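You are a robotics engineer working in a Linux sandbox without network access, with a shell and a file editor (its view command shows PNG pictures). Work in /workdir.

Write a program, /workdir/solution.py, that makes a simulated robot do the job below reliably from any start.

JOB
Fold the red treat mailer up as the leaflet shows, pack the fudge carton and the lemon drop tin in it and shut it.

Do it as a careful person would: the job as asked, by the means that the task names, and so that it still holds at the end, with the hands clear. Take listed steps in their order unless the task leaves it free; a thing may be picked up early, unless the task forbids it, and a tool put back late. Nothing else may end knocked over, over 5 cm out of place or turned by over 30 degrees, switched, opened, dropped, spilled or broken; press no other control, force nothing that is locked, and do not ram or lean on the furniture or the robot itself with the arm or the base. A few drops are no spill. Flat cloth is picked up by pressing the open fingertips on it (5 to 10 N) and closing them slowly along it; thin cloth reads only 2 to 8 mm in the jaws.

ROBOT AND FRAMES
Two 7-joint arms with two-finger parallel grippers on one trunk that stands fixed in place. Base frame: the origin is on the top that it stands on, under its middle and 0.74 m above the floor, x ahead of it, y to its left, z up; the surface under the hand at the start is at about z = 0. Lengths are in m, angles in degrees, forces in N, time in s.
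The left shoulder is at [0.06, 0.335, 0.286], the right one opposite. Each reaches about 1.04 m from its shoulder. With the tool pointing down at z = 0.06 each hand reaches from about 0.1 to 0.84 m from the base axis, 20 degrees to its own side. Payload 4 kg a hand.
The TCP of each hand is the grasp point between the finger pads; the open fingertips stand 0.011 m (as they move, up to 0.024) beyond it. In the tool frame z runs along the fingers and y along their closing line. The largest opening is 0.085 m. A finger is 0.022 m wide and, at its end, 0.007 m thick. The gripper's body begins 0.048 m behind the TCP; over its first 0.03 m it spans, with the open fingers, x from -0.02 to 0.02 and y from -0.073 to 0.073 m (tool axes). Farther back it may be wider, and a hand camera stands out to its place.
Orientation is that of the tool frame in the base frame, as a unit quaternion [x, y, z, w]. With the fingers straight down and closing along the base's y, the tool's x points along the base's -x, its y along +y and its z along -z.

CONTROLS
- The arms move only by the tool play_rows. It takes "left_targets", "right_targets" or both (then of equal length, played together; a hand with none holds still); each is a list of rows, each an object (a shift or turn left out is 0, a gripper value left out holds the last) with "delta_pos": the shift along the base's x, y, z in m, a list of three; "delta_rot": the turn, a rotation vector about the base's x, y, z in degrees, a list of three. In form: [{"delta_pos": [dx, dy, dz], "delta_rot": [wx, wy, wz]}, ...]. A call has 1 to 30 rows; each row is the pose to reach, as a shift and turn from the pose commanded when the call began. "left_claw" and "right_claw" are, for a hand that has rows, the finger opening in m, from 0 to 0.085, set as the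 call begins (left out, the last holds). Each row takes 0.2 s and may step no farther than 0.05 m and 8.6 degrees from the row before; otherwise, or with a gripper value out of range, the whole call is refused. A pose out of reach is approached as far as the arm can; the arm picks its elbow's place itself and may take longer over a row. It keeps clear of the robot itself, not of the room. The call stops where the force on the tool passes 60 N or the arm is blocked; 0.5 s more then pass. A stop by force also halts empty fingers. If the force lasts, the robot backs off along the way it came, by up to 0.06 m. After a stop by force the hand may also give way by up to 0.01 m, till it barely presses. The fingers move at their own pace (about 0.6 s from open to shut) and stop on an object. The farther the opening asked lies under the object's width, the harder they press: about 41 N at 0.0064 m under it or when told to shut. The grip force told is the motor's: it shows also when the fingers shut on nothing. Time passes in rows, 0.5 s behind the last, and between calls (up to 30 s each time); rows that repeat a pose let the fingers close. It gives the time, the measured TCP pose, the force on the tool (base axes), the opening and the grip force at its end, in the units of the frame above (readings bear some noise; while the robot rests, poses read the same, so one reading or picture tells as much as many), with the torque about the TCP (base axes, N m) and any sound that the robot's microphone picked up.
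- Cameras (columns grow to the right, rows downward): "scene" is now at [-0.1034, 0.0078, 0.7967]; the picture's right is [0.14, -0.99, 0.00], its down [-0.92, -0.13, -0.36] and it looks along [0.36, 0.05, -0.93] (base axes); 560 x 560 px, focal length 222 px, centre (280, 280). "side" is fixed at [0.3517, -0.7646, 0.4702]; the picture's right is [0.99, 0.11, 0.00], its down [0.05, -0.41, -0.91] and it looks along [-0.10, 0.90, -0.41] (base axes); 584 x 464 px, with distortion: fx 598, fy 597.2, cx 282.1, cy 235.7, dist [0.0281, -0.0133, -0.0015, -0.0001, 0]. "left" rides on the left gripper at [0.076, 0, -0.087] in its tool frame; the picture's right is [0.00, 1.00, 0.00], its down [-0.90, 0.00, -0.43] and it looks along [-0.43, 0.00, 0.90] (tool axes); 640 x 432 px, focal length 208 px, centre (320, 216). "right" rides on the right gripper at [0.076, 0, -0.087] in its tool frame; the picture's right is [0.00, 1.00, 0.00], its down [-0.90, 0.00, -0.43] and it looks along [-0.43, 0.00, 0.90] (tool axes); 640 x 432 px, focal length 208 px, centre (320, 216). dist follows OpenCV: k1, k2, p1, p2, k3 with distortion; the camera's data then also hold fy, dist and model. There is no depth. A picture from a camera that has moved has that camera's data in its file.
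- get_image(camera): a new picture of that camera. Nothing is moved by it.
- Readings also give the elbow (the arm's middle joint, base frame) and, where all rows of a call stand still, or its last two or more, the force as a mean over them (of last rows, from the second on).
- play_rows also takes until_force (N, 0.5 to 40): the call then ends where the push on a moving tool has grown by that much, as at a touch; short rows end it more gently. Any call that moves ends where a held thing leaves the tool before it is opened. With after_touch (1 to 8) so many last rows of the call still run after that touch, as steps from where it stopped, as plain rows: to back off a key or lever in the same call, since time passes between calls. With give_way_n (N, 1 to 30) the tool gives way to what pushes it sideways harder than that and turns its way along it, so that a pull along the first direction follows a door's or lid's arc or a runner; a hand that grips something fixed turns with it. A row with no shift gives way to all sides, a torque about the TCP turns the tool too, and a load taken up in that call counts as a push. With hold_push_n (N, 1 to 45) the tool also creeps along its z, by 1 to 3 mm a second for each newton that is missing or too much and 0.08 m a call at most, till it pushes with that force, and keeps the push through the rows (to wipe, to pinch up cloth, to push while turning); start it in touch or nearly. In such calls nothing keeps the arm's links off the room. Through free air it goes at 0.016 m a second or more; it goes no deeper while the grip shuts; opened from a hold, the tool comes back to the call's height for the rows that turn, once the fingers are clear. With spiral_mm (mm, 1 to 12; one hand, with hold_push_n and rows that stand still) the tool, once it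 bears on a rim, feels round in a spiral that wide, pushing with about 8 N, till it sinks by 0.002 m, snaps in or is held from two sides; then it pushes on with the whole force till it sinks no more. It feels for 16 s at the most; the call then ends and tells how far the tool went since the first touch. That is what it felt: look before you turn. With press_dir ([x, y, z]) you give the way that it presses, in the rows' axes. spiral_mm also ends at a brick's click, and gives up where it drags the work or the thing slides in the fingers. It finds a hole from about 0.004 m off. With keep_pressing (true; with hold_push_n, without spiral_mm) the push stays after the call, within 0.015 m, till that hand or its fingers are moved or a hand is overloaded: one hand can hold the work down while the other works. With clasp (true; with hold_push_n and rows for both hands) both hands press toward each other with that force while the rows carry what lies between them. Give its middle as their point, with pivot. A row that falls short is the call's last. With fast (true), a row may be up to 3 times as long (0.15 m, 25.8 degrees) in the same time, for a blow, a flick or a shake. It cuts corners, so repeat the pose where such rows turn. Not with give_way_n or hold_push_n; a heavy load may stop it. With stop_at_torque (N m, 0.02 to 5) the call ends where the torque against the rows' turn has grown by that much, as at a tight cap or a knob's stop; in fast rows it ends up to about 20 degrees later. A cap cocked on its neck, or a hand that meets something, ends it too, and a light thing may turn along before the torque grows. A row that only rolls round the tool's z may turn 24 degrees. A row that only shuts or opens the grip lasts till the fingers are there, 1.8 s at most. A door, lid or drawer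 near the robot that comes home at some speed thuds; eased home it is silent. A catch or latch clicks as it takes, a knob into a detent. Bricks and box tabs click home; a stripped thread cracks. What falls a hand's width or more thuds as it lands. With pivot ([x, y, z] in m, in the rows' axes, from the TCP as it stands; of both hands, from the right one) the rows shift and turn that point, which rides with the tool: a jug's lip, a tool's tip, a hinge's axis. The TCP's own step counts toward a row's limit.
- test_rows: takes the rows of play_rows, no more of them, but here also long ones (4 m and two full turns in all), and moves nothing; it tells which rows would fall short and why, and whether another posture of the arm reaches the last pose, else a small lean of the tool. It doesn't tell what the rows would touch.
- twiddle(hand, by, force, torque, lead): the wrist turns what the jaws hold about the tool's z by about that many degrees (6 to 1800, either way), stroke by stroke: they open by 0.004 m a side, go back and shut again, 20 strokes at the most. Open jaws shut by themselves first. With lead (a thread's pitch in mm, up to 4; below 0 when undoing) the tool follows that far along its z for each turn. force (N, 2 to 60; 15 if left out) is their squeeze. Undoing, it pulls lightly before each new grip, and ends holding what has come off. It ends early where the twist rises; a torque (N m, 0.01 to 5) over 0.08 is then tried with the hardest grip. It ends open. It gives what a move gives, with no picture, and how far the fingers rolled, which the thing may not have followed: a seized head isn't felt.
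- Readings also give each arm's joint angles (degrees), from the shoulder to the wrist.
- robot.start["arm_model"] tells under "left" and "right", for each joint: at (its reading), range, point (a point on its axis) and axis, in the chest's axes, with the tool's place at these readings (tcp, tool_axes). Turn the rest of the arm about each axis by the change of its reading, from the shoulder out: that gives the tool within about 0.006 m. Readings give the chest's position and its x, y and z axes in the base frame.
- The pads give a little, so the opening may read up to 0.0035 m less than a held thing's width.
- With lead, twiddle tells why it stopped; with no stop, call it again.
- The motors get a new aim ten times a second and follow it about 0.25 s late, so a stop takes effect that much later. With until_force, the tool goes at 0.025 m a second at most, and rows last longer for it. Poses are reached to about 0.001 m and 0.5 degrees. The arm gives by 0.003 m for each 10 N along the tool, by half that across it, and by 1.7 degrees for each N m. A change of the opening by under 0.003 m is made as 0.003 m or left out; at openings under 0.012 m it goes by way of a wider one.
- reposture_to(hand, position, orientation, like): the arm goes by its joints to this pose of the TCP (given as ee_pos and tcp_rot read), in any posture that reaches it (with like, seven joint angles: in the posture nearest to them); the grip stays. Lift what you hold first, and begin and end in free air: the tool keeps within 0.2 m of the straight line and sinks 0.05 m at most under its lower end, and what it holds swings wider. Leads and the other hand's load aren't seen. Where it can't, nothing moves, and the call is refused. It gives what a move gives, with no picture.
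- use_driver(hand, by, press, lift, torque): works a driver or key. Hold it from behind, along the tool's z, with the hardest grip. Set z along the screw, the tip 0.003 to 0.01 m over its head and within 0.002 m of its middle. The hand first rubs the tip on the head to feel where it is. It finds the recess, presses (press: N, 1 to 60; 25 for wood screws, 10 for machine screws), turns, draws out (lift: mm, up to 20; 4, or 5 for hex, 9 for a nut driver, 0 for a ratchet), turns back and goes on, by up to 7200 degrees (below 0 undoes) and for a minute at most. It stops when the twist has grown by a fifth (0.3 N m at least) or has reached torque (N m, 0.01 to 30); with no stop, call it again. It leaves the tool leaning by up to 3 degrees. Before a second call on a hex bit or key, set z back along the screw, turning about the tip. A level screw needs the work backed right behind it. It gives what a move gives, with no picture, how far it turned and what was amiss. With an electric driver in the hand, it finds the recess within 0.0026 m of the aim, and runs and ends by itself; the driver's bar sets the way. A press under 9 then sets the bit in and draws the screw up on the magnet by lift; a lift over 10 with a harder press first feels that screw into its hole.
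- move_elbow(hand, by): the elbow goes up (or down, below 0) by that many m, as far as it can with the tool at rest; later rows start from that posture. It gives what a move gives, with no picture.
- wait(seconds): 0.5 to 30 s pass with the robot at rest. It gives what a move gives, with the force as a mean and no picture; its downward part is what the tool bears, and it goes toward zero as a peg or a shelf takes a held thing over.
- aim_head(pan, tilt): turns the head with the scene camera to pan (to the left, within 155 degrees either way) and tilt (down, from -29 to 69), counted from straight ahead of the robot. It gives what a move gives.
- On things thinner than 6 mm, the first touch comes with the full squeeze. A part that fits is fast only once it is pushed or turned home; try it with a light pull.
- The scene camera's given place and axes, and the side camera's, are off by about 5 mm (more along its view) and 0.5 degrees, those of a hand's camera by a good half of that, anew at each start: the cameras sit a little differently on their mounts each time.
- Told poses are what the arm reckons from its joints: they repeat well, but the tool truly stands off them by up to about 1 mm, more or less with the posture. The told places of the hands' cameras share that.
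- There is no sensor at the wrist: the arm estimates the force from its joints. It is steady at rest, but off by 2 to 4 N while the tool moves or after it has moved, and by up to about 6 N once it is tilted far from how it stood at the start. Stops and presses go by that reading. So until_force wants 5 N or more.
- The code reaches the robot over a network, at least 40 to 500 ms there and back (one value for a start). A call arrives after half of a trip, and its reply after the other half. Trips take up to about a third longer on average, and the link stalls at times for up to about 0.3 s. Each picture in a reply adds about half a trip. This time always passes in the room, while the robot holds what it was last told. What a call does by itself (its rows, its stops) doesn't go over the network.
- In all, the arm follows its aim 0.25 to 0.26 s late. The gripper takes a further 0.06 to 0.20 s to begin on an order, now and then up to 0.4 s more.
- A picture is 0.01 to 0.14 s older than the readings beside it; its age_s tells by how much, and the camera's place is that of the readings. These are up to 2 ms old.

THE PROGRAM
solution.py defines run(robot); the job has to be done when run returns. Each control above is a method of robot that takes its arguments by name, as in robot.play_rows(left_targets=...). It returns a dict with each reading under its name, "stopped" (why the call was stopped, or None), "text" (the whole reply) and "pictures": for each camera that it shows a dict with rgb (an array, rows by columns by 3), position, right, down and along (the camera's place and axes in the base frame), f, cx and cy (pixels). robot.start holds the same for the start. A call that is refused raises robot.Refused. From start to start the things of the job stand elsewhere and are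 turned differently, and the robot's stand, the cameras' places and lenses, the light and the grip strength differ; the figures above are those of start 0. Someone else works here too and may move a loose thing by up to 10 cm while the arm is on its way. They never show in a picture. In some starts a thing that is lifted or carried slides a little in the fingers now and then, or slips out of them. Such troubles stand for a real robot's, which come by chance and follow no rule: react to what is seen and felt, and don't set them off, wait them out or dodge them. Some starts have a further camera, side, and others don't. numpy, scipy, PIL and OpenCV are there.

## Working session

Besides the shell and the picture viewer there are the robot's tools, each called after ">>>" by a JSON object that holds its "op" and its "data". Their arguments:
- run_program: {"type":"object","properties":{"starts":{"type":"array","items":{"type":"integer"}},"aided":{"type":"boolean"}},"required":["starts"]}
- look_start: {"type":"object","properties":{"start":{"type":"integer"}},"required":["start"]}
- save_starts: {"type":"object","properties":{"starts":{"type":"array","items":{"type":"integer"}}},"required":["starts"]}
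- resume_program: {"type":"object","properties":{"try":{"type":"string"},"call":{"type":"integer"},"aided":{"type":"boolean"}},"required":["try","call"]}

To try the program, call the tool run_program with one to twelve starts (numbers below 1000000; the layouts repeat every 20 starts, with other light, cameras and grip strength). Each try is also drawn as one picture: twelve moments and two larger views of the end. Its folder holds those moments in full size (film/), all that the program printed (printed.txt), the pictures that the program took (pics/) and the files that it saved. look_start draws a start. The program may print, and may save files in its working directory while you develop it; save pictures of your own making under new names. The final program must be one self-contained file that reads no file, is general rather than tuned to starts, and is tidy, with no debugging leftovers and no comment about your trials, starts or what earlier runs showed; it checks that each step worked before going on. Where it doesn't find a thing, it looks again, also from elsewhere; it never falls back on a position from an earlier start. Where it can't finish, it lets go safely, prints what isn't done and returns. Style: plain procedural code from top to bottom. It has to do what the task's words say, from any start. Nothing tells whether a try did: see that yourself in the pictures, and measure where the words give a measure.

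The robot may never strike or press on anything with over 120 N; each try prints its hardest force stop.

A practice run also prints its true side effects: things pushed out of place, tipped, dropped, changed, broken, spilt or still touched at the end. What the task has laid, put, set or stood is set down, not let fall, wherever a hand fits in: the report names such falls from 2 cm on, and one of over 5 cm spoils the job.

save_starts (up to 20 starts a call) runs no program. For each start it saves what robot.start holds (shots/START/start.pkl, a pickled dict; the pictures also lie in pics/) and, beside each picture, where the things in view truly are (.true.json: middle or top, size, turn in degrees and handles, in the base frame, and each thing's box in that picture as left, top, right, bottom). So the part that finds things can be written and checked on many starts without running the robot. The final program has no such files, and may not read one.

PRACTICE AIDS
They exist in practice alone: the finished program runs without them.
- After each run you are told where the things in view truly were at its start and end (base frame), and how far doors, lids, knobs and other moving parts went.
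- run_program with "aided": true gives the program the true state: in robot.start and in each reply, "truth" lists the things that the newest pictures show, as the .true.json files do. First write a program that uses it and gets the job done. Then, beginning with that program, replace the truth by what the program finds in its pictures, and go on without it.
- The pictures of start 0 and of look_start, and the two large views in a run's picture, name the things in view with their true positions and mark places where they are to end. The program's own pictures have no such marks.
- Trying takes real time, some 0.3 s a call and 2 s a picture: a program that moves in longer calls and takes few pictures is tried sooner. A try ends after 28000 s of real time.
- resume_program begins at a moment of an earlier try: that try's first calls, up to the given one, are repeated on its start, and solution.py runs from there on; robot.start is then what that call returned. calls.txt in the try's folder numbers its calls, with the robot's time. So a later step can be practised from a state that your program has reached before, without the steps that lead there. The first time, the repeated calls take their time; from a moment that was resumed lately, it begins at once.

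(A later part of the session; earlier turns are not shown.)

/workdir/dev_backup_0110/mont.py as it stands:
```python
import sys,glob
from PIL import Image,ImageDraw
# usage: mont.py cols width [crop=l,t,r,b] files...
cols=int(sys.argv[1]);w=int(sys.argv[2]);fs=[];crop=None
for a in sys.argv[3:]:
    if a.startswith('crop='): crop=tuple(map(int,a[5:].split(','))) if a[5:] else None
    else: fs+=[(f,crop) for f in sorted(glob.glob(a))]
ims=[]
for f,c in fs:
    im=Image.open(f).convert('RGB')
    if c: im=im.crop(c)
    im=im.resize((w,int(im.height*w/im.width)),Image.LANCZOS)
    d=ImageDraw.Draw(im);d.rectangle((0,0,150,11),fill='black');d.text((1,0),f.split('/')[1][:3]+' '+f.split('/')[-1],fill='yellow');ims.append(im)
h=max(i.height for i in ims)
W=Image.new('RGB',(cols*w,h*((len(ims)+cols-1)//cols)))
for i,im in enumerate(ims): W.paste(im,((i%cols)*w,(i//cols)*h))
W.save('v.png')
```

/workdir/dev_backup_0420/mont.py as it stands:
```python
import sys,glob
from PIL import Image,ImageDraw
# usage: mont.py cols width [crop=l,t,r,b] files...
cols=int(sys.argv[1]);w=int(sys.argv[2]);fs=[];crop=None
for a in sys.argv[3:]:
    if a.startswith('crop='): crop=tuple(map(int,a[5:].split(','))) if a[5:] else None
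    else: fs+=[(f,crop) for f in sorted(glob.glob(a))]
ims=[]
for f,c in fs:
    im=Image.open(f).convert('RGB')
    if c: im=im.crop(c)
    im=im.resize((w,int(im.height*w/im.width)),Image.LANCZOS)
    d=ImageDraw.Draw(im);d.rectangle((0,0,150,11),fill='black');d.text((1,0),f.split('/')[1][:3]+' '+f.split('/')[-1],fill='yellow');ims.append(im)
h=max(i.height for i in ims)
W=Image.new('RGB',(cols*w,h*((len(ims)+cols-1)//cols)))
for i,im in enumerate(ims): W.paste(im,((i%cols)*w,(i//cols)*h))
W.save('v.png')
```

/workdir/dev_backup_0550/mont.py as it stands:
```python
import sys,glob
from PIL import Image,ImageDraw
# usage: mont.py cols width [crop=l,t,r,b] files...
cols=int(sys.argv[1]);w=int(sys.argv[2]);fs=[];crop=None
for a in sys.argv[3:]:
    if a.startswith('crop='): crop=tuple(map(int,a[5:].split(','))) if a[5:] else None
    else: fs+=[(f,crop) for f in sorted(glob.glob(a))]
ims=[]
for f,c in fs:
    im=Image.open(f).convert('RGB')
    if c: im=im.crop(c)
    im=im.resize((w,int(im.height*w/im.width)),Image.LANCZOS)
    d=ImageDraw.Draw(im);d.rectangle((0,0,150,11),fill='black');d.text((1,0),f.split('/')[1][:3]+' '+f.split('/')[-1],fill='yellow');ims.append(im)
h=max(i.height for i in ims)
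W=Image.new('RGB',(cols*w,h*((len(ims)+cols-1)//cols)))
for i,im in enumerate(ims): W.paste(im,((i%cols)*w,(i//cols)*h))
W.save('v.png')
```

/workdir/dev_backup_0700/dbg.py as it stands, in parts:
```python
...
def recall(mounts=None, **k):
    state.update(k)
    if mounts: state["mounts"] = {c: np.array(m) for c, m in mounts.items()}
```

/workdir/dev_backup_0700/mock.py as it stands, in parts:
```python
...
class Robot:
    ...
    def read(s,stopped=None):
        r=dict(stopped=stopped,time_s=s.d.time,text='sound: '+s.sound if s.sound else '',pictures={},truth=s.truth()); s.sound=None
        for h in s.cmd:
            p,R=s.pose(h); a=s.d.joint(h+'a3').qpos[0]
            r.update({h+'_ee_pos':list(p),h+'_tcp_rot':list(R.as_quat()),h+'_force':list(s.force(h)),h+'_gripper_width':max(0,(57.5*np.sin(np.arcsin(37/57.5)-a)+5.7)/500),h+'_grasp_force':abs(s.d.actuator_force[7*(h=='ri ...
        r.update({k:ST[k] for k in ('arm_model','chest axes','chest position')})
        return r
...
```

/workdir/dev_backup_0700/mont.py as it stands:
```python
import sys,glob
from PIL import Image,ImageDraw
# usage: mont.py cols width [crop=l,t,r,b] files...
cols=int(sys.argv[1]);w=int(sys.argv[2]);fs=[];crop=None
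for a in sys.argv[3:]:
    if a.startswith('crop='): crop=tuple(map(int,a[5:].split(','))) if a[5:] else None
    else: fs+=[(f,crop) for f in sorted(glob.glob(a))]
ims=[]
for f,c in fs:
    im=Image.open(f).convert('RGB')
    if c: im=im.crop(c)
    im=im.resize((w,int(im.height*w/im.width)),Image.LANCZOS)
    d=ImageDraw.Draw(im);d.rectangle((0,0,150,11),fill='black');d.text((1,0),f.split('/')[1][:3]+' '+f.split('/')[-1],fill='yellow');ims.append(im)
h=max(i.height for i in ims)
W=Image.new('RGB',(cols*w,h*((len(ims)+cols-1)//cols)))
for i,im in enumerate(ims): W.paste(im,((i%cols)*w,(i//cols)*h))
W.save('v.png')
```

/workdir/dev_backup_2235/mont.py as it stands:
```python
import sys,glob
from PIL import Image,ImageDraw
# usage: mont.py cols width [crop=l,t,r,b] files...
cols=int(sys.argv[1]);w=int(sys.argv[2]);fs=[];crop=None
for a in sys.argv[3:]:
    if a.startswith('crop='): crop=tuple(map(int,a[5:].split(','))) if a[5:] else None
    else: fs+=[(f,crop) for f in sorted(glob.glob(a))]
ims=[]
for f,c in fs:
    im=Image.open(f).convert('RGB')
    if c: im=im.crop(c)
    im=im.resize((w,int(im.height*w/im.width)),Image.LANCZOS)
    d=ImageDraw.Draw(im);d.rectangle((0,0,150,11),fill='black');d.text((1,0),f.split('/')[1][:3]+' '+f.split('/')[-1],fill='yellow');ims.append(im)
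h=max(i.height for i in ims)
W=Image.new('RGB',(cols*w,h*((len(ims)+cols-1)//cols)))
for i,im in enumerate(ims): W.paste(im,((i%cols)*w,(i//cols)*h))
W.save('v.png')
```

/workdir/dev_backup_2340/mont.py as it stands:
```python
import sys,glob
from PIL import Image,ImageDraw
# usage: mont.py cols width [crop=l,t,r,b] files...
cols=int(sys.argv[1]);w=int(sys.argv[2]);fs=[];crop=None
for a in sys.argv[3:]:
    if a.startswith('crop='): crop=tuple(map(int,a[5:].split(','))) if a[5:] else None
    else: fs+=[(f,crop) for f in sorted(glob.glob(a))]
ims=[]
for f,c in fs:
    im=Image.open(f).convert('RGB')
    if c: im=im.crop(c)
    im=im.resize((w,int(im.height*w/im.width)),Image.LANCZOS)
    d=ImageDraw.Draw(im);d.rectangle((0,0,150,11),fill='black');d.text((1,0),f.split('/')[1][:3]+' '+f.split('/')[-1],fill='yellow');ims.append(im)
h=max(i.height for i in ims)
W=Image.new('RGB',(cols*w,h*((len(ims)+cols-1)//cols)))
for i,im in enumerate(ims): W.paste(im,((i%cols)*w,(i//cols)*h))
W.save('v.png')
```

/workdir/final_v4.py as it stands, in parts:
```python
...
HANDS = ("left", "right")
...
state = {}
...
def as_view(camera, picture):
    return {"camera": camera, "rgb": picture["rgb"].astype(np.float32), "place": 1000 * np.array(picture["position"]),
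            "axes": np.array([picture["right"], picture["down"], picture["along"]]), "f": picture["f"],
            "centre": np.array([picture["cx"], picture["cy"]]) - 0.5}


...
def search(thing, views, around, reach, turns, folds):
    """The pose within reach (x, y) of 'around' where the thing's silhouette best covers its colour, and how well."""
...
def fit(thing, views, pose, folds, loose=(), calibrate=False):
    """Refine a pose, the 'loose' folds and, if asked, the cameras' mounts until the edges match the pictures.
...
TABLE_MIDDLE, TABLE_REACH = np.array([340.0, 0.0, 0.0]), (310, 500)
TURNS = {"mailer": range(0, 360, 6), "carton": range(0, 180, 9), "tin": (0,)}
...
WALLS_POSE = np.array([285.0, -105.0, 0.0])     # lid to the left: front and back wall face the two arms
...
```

View /workdir/runs/093_start673/film.png

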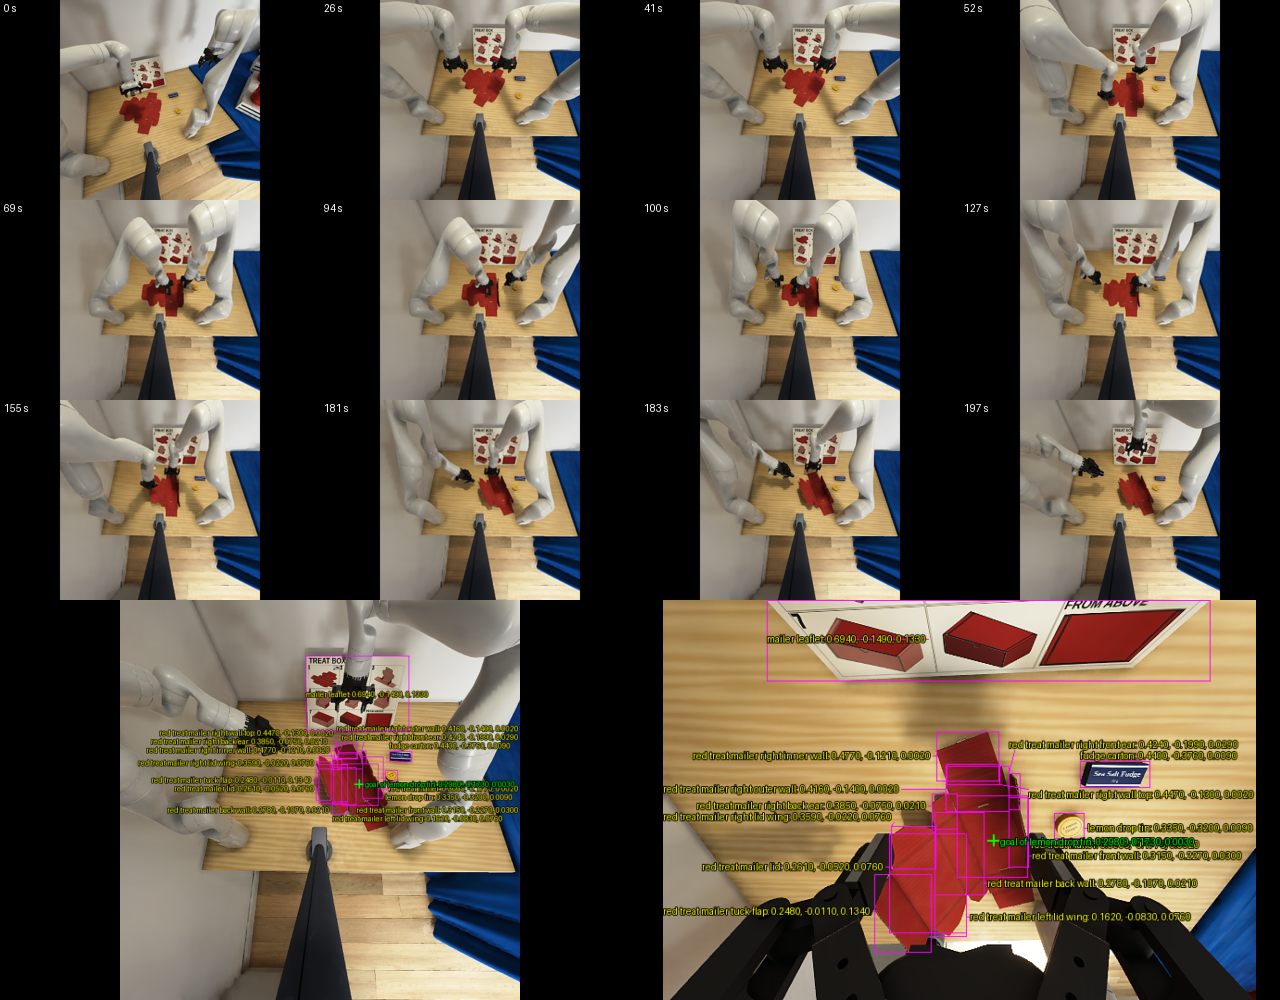

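```bash
cd /workdir && cat > cal.py <<'E'
# cal.py run n_scene folds-json [x y yaw] -> mounts from the survey pictures and the box in the pictures n..n+2 of a tidy run
import json,sys,glob,numpy as np
from PIL import Image
exec(open('final_v4.py').read())
R=sys.argv[1]
def load(f):
    j=json.load(open(f[:-4]+'.json')); j['rgb']=np.array(Image.open(f).convert('RGB'))
    return as_view(f[:-4].split('_')[-1],j)
P=[f for f in sorted(glob.glob(f'runs/{R}/pics/*.png')) if '/000_' not in f]
state.update(mounts={c:np.zeros(6) for c in ('scene',*HANDS)},folds={})
views=[load(f) for f in P[2:5]+P[:2]]
guess,_=search("mailer", views[:3], TABLE_MIDDLE, TABLE_REACH, TURNS["mailer"], {})
fit("mailer", views, guess, {}, calibrate=True)
n=int(sys.argv[2]); folds=eval(sys.argv[3]); box=np.array(sys.argv[4:7],float) if len(sys.argv)>4 else WALLS_POSE
v=[load(f) for f in P if n<=int(f.split('/')[-1][:3])<n+3]
found,_=search("mailer", v[:1], box, (130,130), range(-36,37,6), folds)
box,folds,sh=max((fit("mailer", v, s, folds, ('back',)) for s in (box,found)),key=lambda r:r[2].sum()+r[2][0])
print("recall(%r, box=np.array(%r), folds=%r) # %s"%({c:m.round(2).tolist() for c,m in state['mounts'].items()}, box.round(2).tolist(),{k:round(float(x),1) for k,x in folds.items()},sh.round(2)))
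E
python3 cal.py 093_start673 113 "{'front':87,'front ear+':-13,'front ear-':-13,'tuck':30,'back':35}" | tee r673.txt; python3 dev/mont.py 3 520 crop=170,150,420,380 runs/093_start673/pics/113_scene.png runs/093_start673/pics/123_scene.png crop= runs/093_start673/pics/115_right.png runs/093_start673/pics/126_right.png runs/093_start715/pics/352_right.png runs/093_start715/pics/364_right.png
./mk.sh "$(cat r673.txt)
say(' '.join(l for l in robot.start['text'].split('\n') if not re.match('chest|head|pict|.*joint|.*torque',l))); note('now', err(), opening('right'), measured('right'), hold_pose('right', (192, 0), 0, 0, jaws=70)); watch('x')"
```

```text
recall({'scene': [-0.13, -0.77, 1.27, 0.04, -0.03, 0.01], 'left': [0.61, 0.05, -0.67, 0.05, 0.01, 0.13], 'right': [-0.06, 0.61, -2.34, 0.04, -0.08, -0.23]}, box=np.array([286.66, -102.63, -2.47]), folds={'front': 87.0, 'front ear+': -13.0, 'front ear-': -13.0, 'tuck': 30.0, 'back': 36.7}) # [0.81 0.7  0.15]
```

View /workdir/v.png

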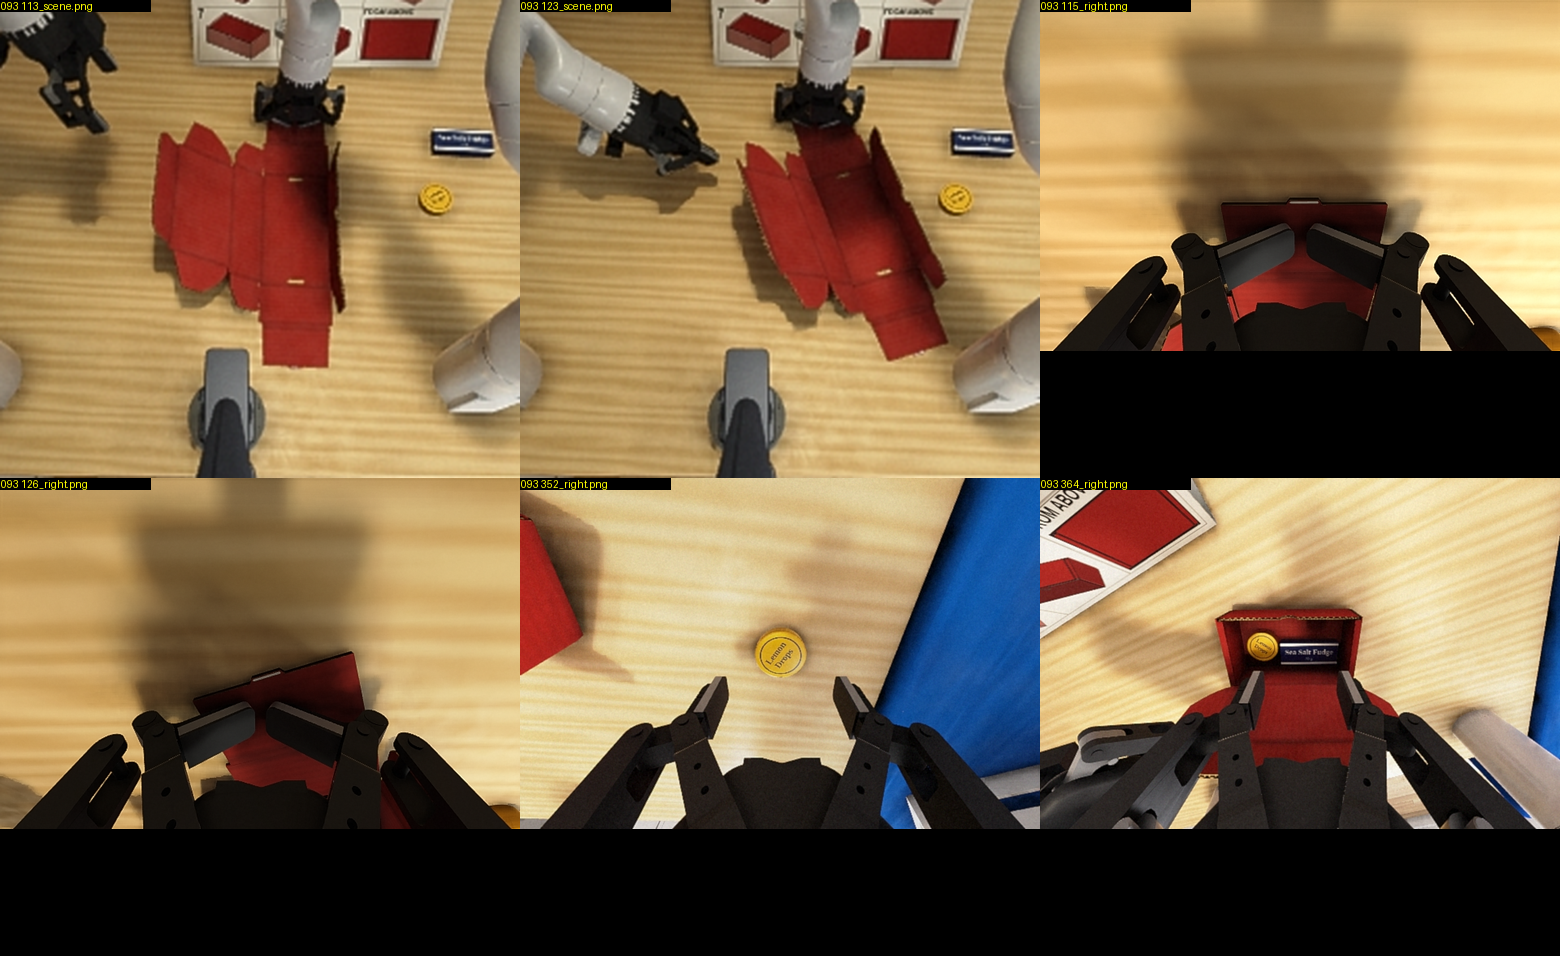

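>>> {"op": "resume_program", "data": {"try": "093_start673", "call": 98, "aided": true}}

```text
start 673: the program ran to its end; ended at 163 s after 3 calls; force stops 0; side effects: treat box right inner is still touched; picture: runs/094_start673/film.png
truly, at the start (base frame, m): red treat mailer middle [0.36, -0.087, 0.002], turned -29.0 degrees; fudge carton middle [0.44, -0.376, 0.009], turned -93.0 degrees; red treat mailer inside top [0.362, -0.084, 0.003], turned -29.0 degrees; lemon drop tin middle [0.256, -0.338, 0.009], turned -63.0 degrees; red treat mailer back wall middle [0.399, -0.017, 0.002], turned to -0.0 degrees (shut 90.0, open 0.0); red treat mailer lid middle [0.438, 0.052, 0.002], turned to -0.0 degrees (shut 90.0, open 0.0); red treat mailer left back ear middle [0.3, 0.037, 0.002], turned to 0.0 degrees (shut 90.0, open 0.0); red treat mailer left lid wing middle [0.348, 0.103, 0.002], turned to 0.0 degrees (shut 90.0, open 0.0); red treat mailer left outer wall middle [0.253, -0.027, 0.002], turned to -0.0 degrees (shut 90.0, open 0.0); red treat mailer right back ear middle [0.497, -0.073, 0.002], turned to 0.0 degrees (shut 90.0, open 0.0); red treat mailer left wall top middle [0.225, -0.011, 0.002], turned to -0.0 degrees (shut 90.0, open 0.0); red treat mailer right lid wing middle [0.528, 0.002, 0.002], turned to 0.0 degrees (shut 90.0, open 0.0); red treat mailer tuck flap middle [0.475, 0.118, 0.002], turned to -0.0 degrees (shut 90.0, open 0.0); red treat mailer front wall middle [0.321, -0.157, 0.002], turned to 0.0 degrees (shut 90.0, open 0.0); red treat mailer right outer wall middle [0.467, -0.147, 0.002], turned to -0.0 degrees (shut 90.0, open 0.0); red treat mailer left inner wall middle [0.197, 0.004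, 0.002], turned to -0.0 degrees (shut 90.0, open 0.0)
truly, at the end (base frame, m): red treat mailer middle [0.288, -0.103, 0.002], turned -2.0 degrees; fudge carton middle [0.44, -0.376, 0.009], turned -93.0 degrees; red treat mailer inside top [0.288, -0.099, 0.003], turned -2.0 degrees; lemon drop tin middle [0.335, -0.32, 0.009], turned -59.0 degrees; red treat mailer right inner wall middle [0.474, -0.11, 0.002], turned to 0.2 degrees (shut 90.0, open 0.0); red treat mailer right wall top middle [0.443, -0.109, 0.002], turned to -0.1 degrees (shut 90.0, open 0.0); red treat mailer right outer wall middle [0.411, -0.108, 0.002], turned to -0.0 degrees (shut 90.0, open 0.0); red treat mailer right lid wing middle [0.396, 0.032, 0.066], turned to 0.3 degrees (shut 90.0, open 0.0); red treat mailer lid middle [0.293, 0.035, 0.066], turned to 0.9 degrees (shut 90.0, open 0.0); red treat mailer right front ear middle [0.398, -0.165, 0.029], turned to -12.9 degrees (shut 90.0, open 0.0); red treat mailer right back ear middle [0.403, -0.034, 0.018], turned to 0.1 degrees (shut 90.0, open 0.0); red treat mailer tuck flap middle [0.295, 0.085, 0.119], turned to 30.8 degrees (shut 90.0, open 0.0); red treat mailer back wall middle [0.291, -0.028, 0.019], turned to 35.9 degrees (shut 90.0, open 0.0); red treat mailer left lid wing middle [0.19, 0.039, 0.066], turned to 0.2 degrees (shut 90.0, open 0.0); red treat mailer front wall middle [0.286, -0.156, 0.03], turned to 86.9 degrees (shut 90.0, open 0.0); mailer leaflet middle [0.694, -0.149, 0.133], turned -90.0 degrees
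truly, parts that move: red treat mailer back wall turns from 90 (shut) to 0 (open) degrees: -0 at the start, -0 to 91.2 on the way, 35.9 at the end; red treat mailer lid turns from 90 (shut) to 0 (open) degrees: -0 at the start, -0 to 7.4 on the way, 0.9 at the end; red treat mailer left back ear turns from 90 (shut) to 0 (open) degrees: 0 at the start, 0 to 0.1 on the way, 0.1 at the end; red treat mailer left lid wing turns from 90 (shut) to 0 (open) degrees: 0 at the start, 0 to 0.2 on the way, 0.2 at the end; red treat mailer left outer wall turns from 90 (shut) to 0 (open) degrees: -0 at the start, -0 to -0 on the way, 0 at the end; red treat mailer right back ear turns from 90 (shut) to 0 (open) degrees: 0 at the start, 0 to 0.1 on the way, 0.1 at the end; red treat mailer left wall top turns from 90 (shut) to 0 (open) degrees: -0 at the start, -0 to -0 on the way, -0 at the end; red treat mailer right lid wing turns from 90 (shut) to 0 (open) degrees: 0 at the start, 0 to 0.3 on the way, 0.3 at the end
```

```bash
cd /workdir && cut -c1-900 runs/094_start673/notes.txt; sed -n 83,98p runs/094_start673/calls.txt | paste - - - -
```

```text
time_s: 162.8 left_ee_pos: [0.3708, 0.0964, 0.0357] left_tcp_rot: [0.645, 0.615, -0.328, 0.314] left_force: [1.5, -2.9, 0.9] left_gripper_width: 0.0 left_grasp_force: 36.2 left_elbow: [0.4031, 0.2958, 0.5271] right_ee_pos: [0.481, -0.1079, -0.0029] right_tcp_rot: [1.0, -0.018, 0.001, -0.002] right_force: [-0.5, 0.7, 8.0] right_gripper_width: 0.0751 right_grasp_force: 2.4 right_elbow: [0.3221, -0.1679, 0.5721]
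 163 #0 now L d[0. 0. 0.] z35.7 F[ 2 -3  1] R d[0. 0. 0.] z-2.9 F[0 1 8] 75.1 [ 4.810e+02 -1.079e+02 -2.900e+00 -2.100e+00 -1.000e-01 -2.000e-01] [ 478.5 -110.9   19.4   -2.5    0.     0. ]
 163 #3 @x  | off 1.4 -0.3 0.5 tilt 0 bw=36 fw=87 rfe=-13 tf=31
83 139.2 s play_rows	84 141.1 s play_rows	85 142.1 s play_rows	86 146.6 s play_rows
87 148.6 s play_rows	88 150.0 s play_rows	89 151.6 s play_rows	90 153.0 s play_rows
91 154.7 s play_rows	92 156.4 s play_rows	93 160.2 s play_rows	94 160.2 s get_image
95 160.3 s get_image	96 160.4 s get_image	97 160.5 s get_image	98 162.8 s play_rows
```

```bash
cd /workdir && cp final_v4.py solution.py && cat dev/p0_core.py dev/p1_arm.py
```

```text
"""Fold the red treat mailer up, pack the fudge carton and the lemon drop tin in it and shut it.

The order is the leaflet's: front and back wall up, ears in, side walls up and rolled over the ears until their
tabs click, items in, the lid's wings and tuck flap in, lid shut. Card springs back, so each crease is bent well
past its angle and then checked in the pictures. Lengths are in mm, angles in degrees and forces in N.
"""
import re

import numpy as np
import cv2
from scipy.optimize import least_squares
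from scipy.spatial.transform import Rotation

# ---------------------------------------------------------------- moving the hands
# A hand pose is [x, y, z, turn, lean_x, lean_y] in the base frame: the TCP, the compass direction of the
# camera side of the hand, and how far the wrist leans toward +x and +y.

HANDS = ("left", "right")
TURN_FROM = {"left": -225.0, "right": -135.0}   # the wrist's travel spans a full turn from here
FINGERS_DOWN = Rotation.from_euler("x", 180, degrees=True)
CARD = 3.1
SHOULDERS = {"left": np.array([60.0, 335.0, 286.0]), "right": np.array([60.0, -335.0, 286.0])}

state = {}


class GiveUp(Exception):
    """A step could not be brought about."""


class Stopped(GiveUp):
    """The robot stopped a move before its end."""


def hand_at(side):
    """The hand that belongs to that side: +1 is the robot's left and the box's +x end."""
    return HANDS[side < 0]


def unit(angle):
    return np.array([np.cos(np.radians(angle)), np.sin(np.radians(angle))])


def turned(points, angle):
    c, s = unit(angle)
    return np.asarray(points, float) @ np.array([[c, s], [-s, c]])


def wrap(angle):
    return (angle + 180.0) % 360.0 - 180.0


def orientation(pose):
    lean = Rotation.from_rotvec([-pose[5], pose[4], 0.0], degrees=True)
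    return lean * Rotation.from_euler("z", pose[3], degrees=True) * FINGERS_DOWN


def tip_length(opening):
    """How far the fingertips stand beyond the TCP."""
    return np.sqrt(57.5 ** 2 - (opening / 2 - 5.7) ** 2) - 33.2


def pose_from(position, rot, near):
    """The pose with this position and orientation whose turn lies nearest to 'near'."""
    tail = rot.apply([0, 0, -1.0])
    lean = tail[:2] / max(np.hypot(*tail[:2]), 1e-9) * np.degrees(np.arccos(np.clip(tail[2], -1, 1)))
    side = (Rotation.from_rotvec([lean[1], -lean[0], 0.0], degrees=True) * rot).apply([1.0, 0, 0])
    return np.r_[position, near + wrap(np.degrees(np.arctan2(side[1], side[0])) - near), lean]


def measured(hand):
    reading = state["reading"]
    roll = reading[hand + "_joint angles"][6] * (-1 if hand == "left" else 1)
    return pose_from(1000 * np.array(reading[hand + "_ee_pos"]), Rotation.from_quat(reading[hand + "_tcp_rot"]),
                     state["pose"][hand][3] if hand in state["pose"] else roll)


def force(hand):
    return np.array(state["reading"][hand + "_force"], float)


def opening(hand):
    return 1000 * state["reading"][hand + "_gripper_width"]


def at(hand, tip, turn, lean=(0, 0), jaws=0.0, nose=(0, 0), frame=None):
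    """Pose that puts the fingertips' middle, or the point 'nose' (tool x, y) beside it, at 'tip' of a frame."""
    x, y, yaw = state["box"] if frame is None else frame
    pose = np.zeros(6)
    pose[3] = TURN_FROM[hand] + (turn + yaw - TURN_FROM[hand]) % 360
    pose[4:] = turned(lean, yaw)
    pose[:3] = np.r_[turned(tip[:2], yaw) + (x, y), tip[2]] - orientation(pose).apply([*nose, tip_length(jaws)])
    return pose


def raised(pose, by):
    return pose + np.array([0, 0, by, 0, 0, 0])


def in_rows(start, way, speed, count=None):
    """Even steps along the waypoints: 'speed' mm a second at the most, and within a row's turn."""
    knots = np.array([start, *way])
    steps = np.diff(knots, axis=0)
    spin = np.hypot(steps[:, 4], steps[:, 5]) + np.abs(steps[:, 3])
    length = np.maximum(np.linalg.norm(steps[:, :3], axis=1) / (0.2 * speed), spin / 8.2)
    if count is None:
        cuts = np.maximum(np.ceil(length - 1e-6), 1).astype(int)
        return [a + step * (i + 1) / n for a, step, n in zip(knots, steps, cuts) for i in range(n)]
    along = np.r_[0, np.cumsum(length + 1e-6)]
    return [np.array([np.interp(t, along, column) for column in knots.T])
            for t in np.linspace(0, along[-1], count + 1)[1:]]


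def play(rows, jaws, carrying=False, **options):
    """Play the hands' rows, 30 to a call; False if the robot stopped them."""
    claws = {hand + "_claw": float(width) / 1000 for hand, width in jaws.items() if width is not None}
    while any(rows.values()):
        count = max(len(in_rows(state["pose"][hand], poses[:1], 240.0)) for hand, poses in rows.items())
        rows = {hand: in_rows(state["pose"][hand], poses[:1], 240.0, count) + poses[1:] for hand, poses in rows.items()}
        targets = {}
        for hand, poses in rows.items():
            start = state["pose"][hand]
            back = orientation(start).inv()
            targets[hand + "_targets"] = [
                {"delta_pos": ((pose[:3] - start[:3]) / 1000).tolist(),
                 "delta_rot": (orientation(pose) * back).as_rotvec(degrees=True).tolist()} for pose in poses[:30]]
            state["pose"][hand] = poses[:30][-1]
        state["reading"] = state["robot"].play_rows(**targets, **claws, **options)
        stopped, claws = state["reading"]["stopped"], {}
        state["clicks"] += "click" in state["reading"]["text"]
        if not stopped:
            # A hand that fell short of its row goes on from where it got to.
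            state["pose"].update({hand: measured(hand) for hand in rows if np.linalg.norm(
                (measured(hand) - state["pose"][hand])[:3]) > 5 + np.linalg.norm(force(hand)) / 1.5})
            rows = {hand: poses[30:] for hand, poses in rows.items()}
            continue
        # A stop leaves both hands where they stand, without any push.
        wanted, state["pose"] = state["pose"], {hand: measured(hand) for hand in HANDS}
        if carrying or "left the tool" not in stopped:
            return False
        # The robot takes card that both fingers only touched for a load: go on from where it stopped.
        row = re.search(r"row (\d+)", stopped)
        row = min(int(row.group(1)) if row else 30, len(poses[:30])) - 1
        rows = {hand: rows[hand][row:] if hand in rows else [wanted[hand]] * len(poses[row:]) for hand in HANDS}
    return True


def go(hand, way, speed=200.0, jaws=None, pause=0.0, **options):
    """Move one hand along waypoints, then stay there for 'pause' seconds."""
    rows = in_rows(state["pose"][hand], way, speed)
    done = play({hand: rows + rows[-1:] * int(round(pause / 0.2))}, {hand: jaws}, **options)
    if not done and "until_force" not in options:
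        raise Stopped("the %s hand was stopped: %s" % (hand, state["reading"]["stopped"]))
    return done


def together(rows, jaws=None, **options):
    """Play rows for one or both hands; the hand with fewer waits for the other."""
    count = max(len(poses) for poses in rows.values())
    rows = {hand: poses + poses[-1:] * (count - len(poses)) for hand, poses in rows.items()}
    if not play(rows, jaws or {}, **options):
        raise Stopped("a hand was stopped on its way: %s" % state["reading"]["stopped"])


def fly(ways, speed=220.0, jaws=None):
    """Move one or both hands along waypoints that end in free air, and make sure they got there."""
    together({hand: in_rows(state["pose"][hand], way, speed) for hand, way in ways.items()}, jaws)
    for hand, way in ways.items():
        for attempt in range(3):
            off = measured(hand) - way[-1]
            if np.linalg.norm(off[:3]) < 2.0 and np.abs(off[3:]).max() < 1.5:
                break
            if attempt == 2:
                raise GiveUp("the %s hand does not get to its place" % hand)
            state["pose"][hand] = measured(hand)
            go(hand, way[-1:], 100.0)


def set_jaws(hand, width, pause=0.4):
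    go(hand, [state["pose"][hand]], jaws=width, pause=pause)


def over(hand, pose, height):
    """Waypoints up to a height, across, and down to the pose."""
    here = state["pose"][hand]
    up, across = raised(here, max(height - here[2], 0)), raised(pose, max(height - pose[2], 0))
    return [up, across, pose]


def press(hand, pose, newtons=25.0):
    """Lower the fingertips onto the card at this pose until the arm's give bears on it with about that force."""
    before = force(hand)[2]
    depth = 1.5 + 0.3 * newtons
    go(hand, [raised(pose, 3), pose, raised(pose, -depth)], 60.0)
    for attempt in range(3):
        missing = newtons - (force(hand)[2] - before)
        if missing < 0.25 * newtons:
            return True
        depth += min(0.3 * missing, 4.0)
        go(hand, [raised(pose, -depth)], 30.0)
    return False



# ---------------------------------------------------------------- keeping the elbows in

def arm_at(hand, joints):
    """TCP, tool orientation and elbow for these joint angles, from the robot's own arm model."""
    model, start = state["arms"][hand], state["reading"]
    rot, shift, elbow = Rotation.from_matrix(np.array(start["chest axes"]).T), np.array(start["chest position"]), None
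    for index, (angle, zero, point, axis) in enumerate(zip(joints, model["at"], model["point"], model["axis"])):
        place = rot.apply(point) + shift
        if index == 3:
            elbow = place
        rot = rot * Rotation.from_rotvec(np.array(axis) * (angle - zero), degrees=True)
        shift = place - rot.apply(point)
    tool = rot * Rotation.from_matrix(np.array(model["tool_axes"]).T)
    return 1000 * (rot.apply(model["tcp"]) + shift), tool, 1000 * elbow


def set_elbow(hand, out, pose=None):
    """Swing the elbow until it stands 'out' mm from the robot's middle, and the hand through free air to a pose."""
    pose = state["pose"][hand] = state["pose"][hand] if pose is None else pose
    goal = orientation(pose)

    def misses(joints):
        tcp, tool, elbow = arm_at(hand, joints)
        return np.r_[tcp - pose[:3], 300 * (tool * goal.inv()).as_rotvec(),
                     0.1 * (elbow[1] - (out if hand == "left" else -out))]
    low, high = np.array(state["arms"][hand]["range"]).T + [[4.0], [-4.0]]
    low[[1, 5]] = 5.0
    fits = [least_squares(misses, (60, 25, 60, 115, -40, 60, roll), bounds=(low, high), max_nfev=25)
            for roll in (-90, 90)]
    joints = min(fits, key=lambda fit: fit.cost).x
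    state["reading"] = state["robot"].reposture_to(hand=hand, position=(pose[:3] / 1000).tolist(),
                                                   orientation=goal.as_quat().tolist(), like=joints.tolist())
```

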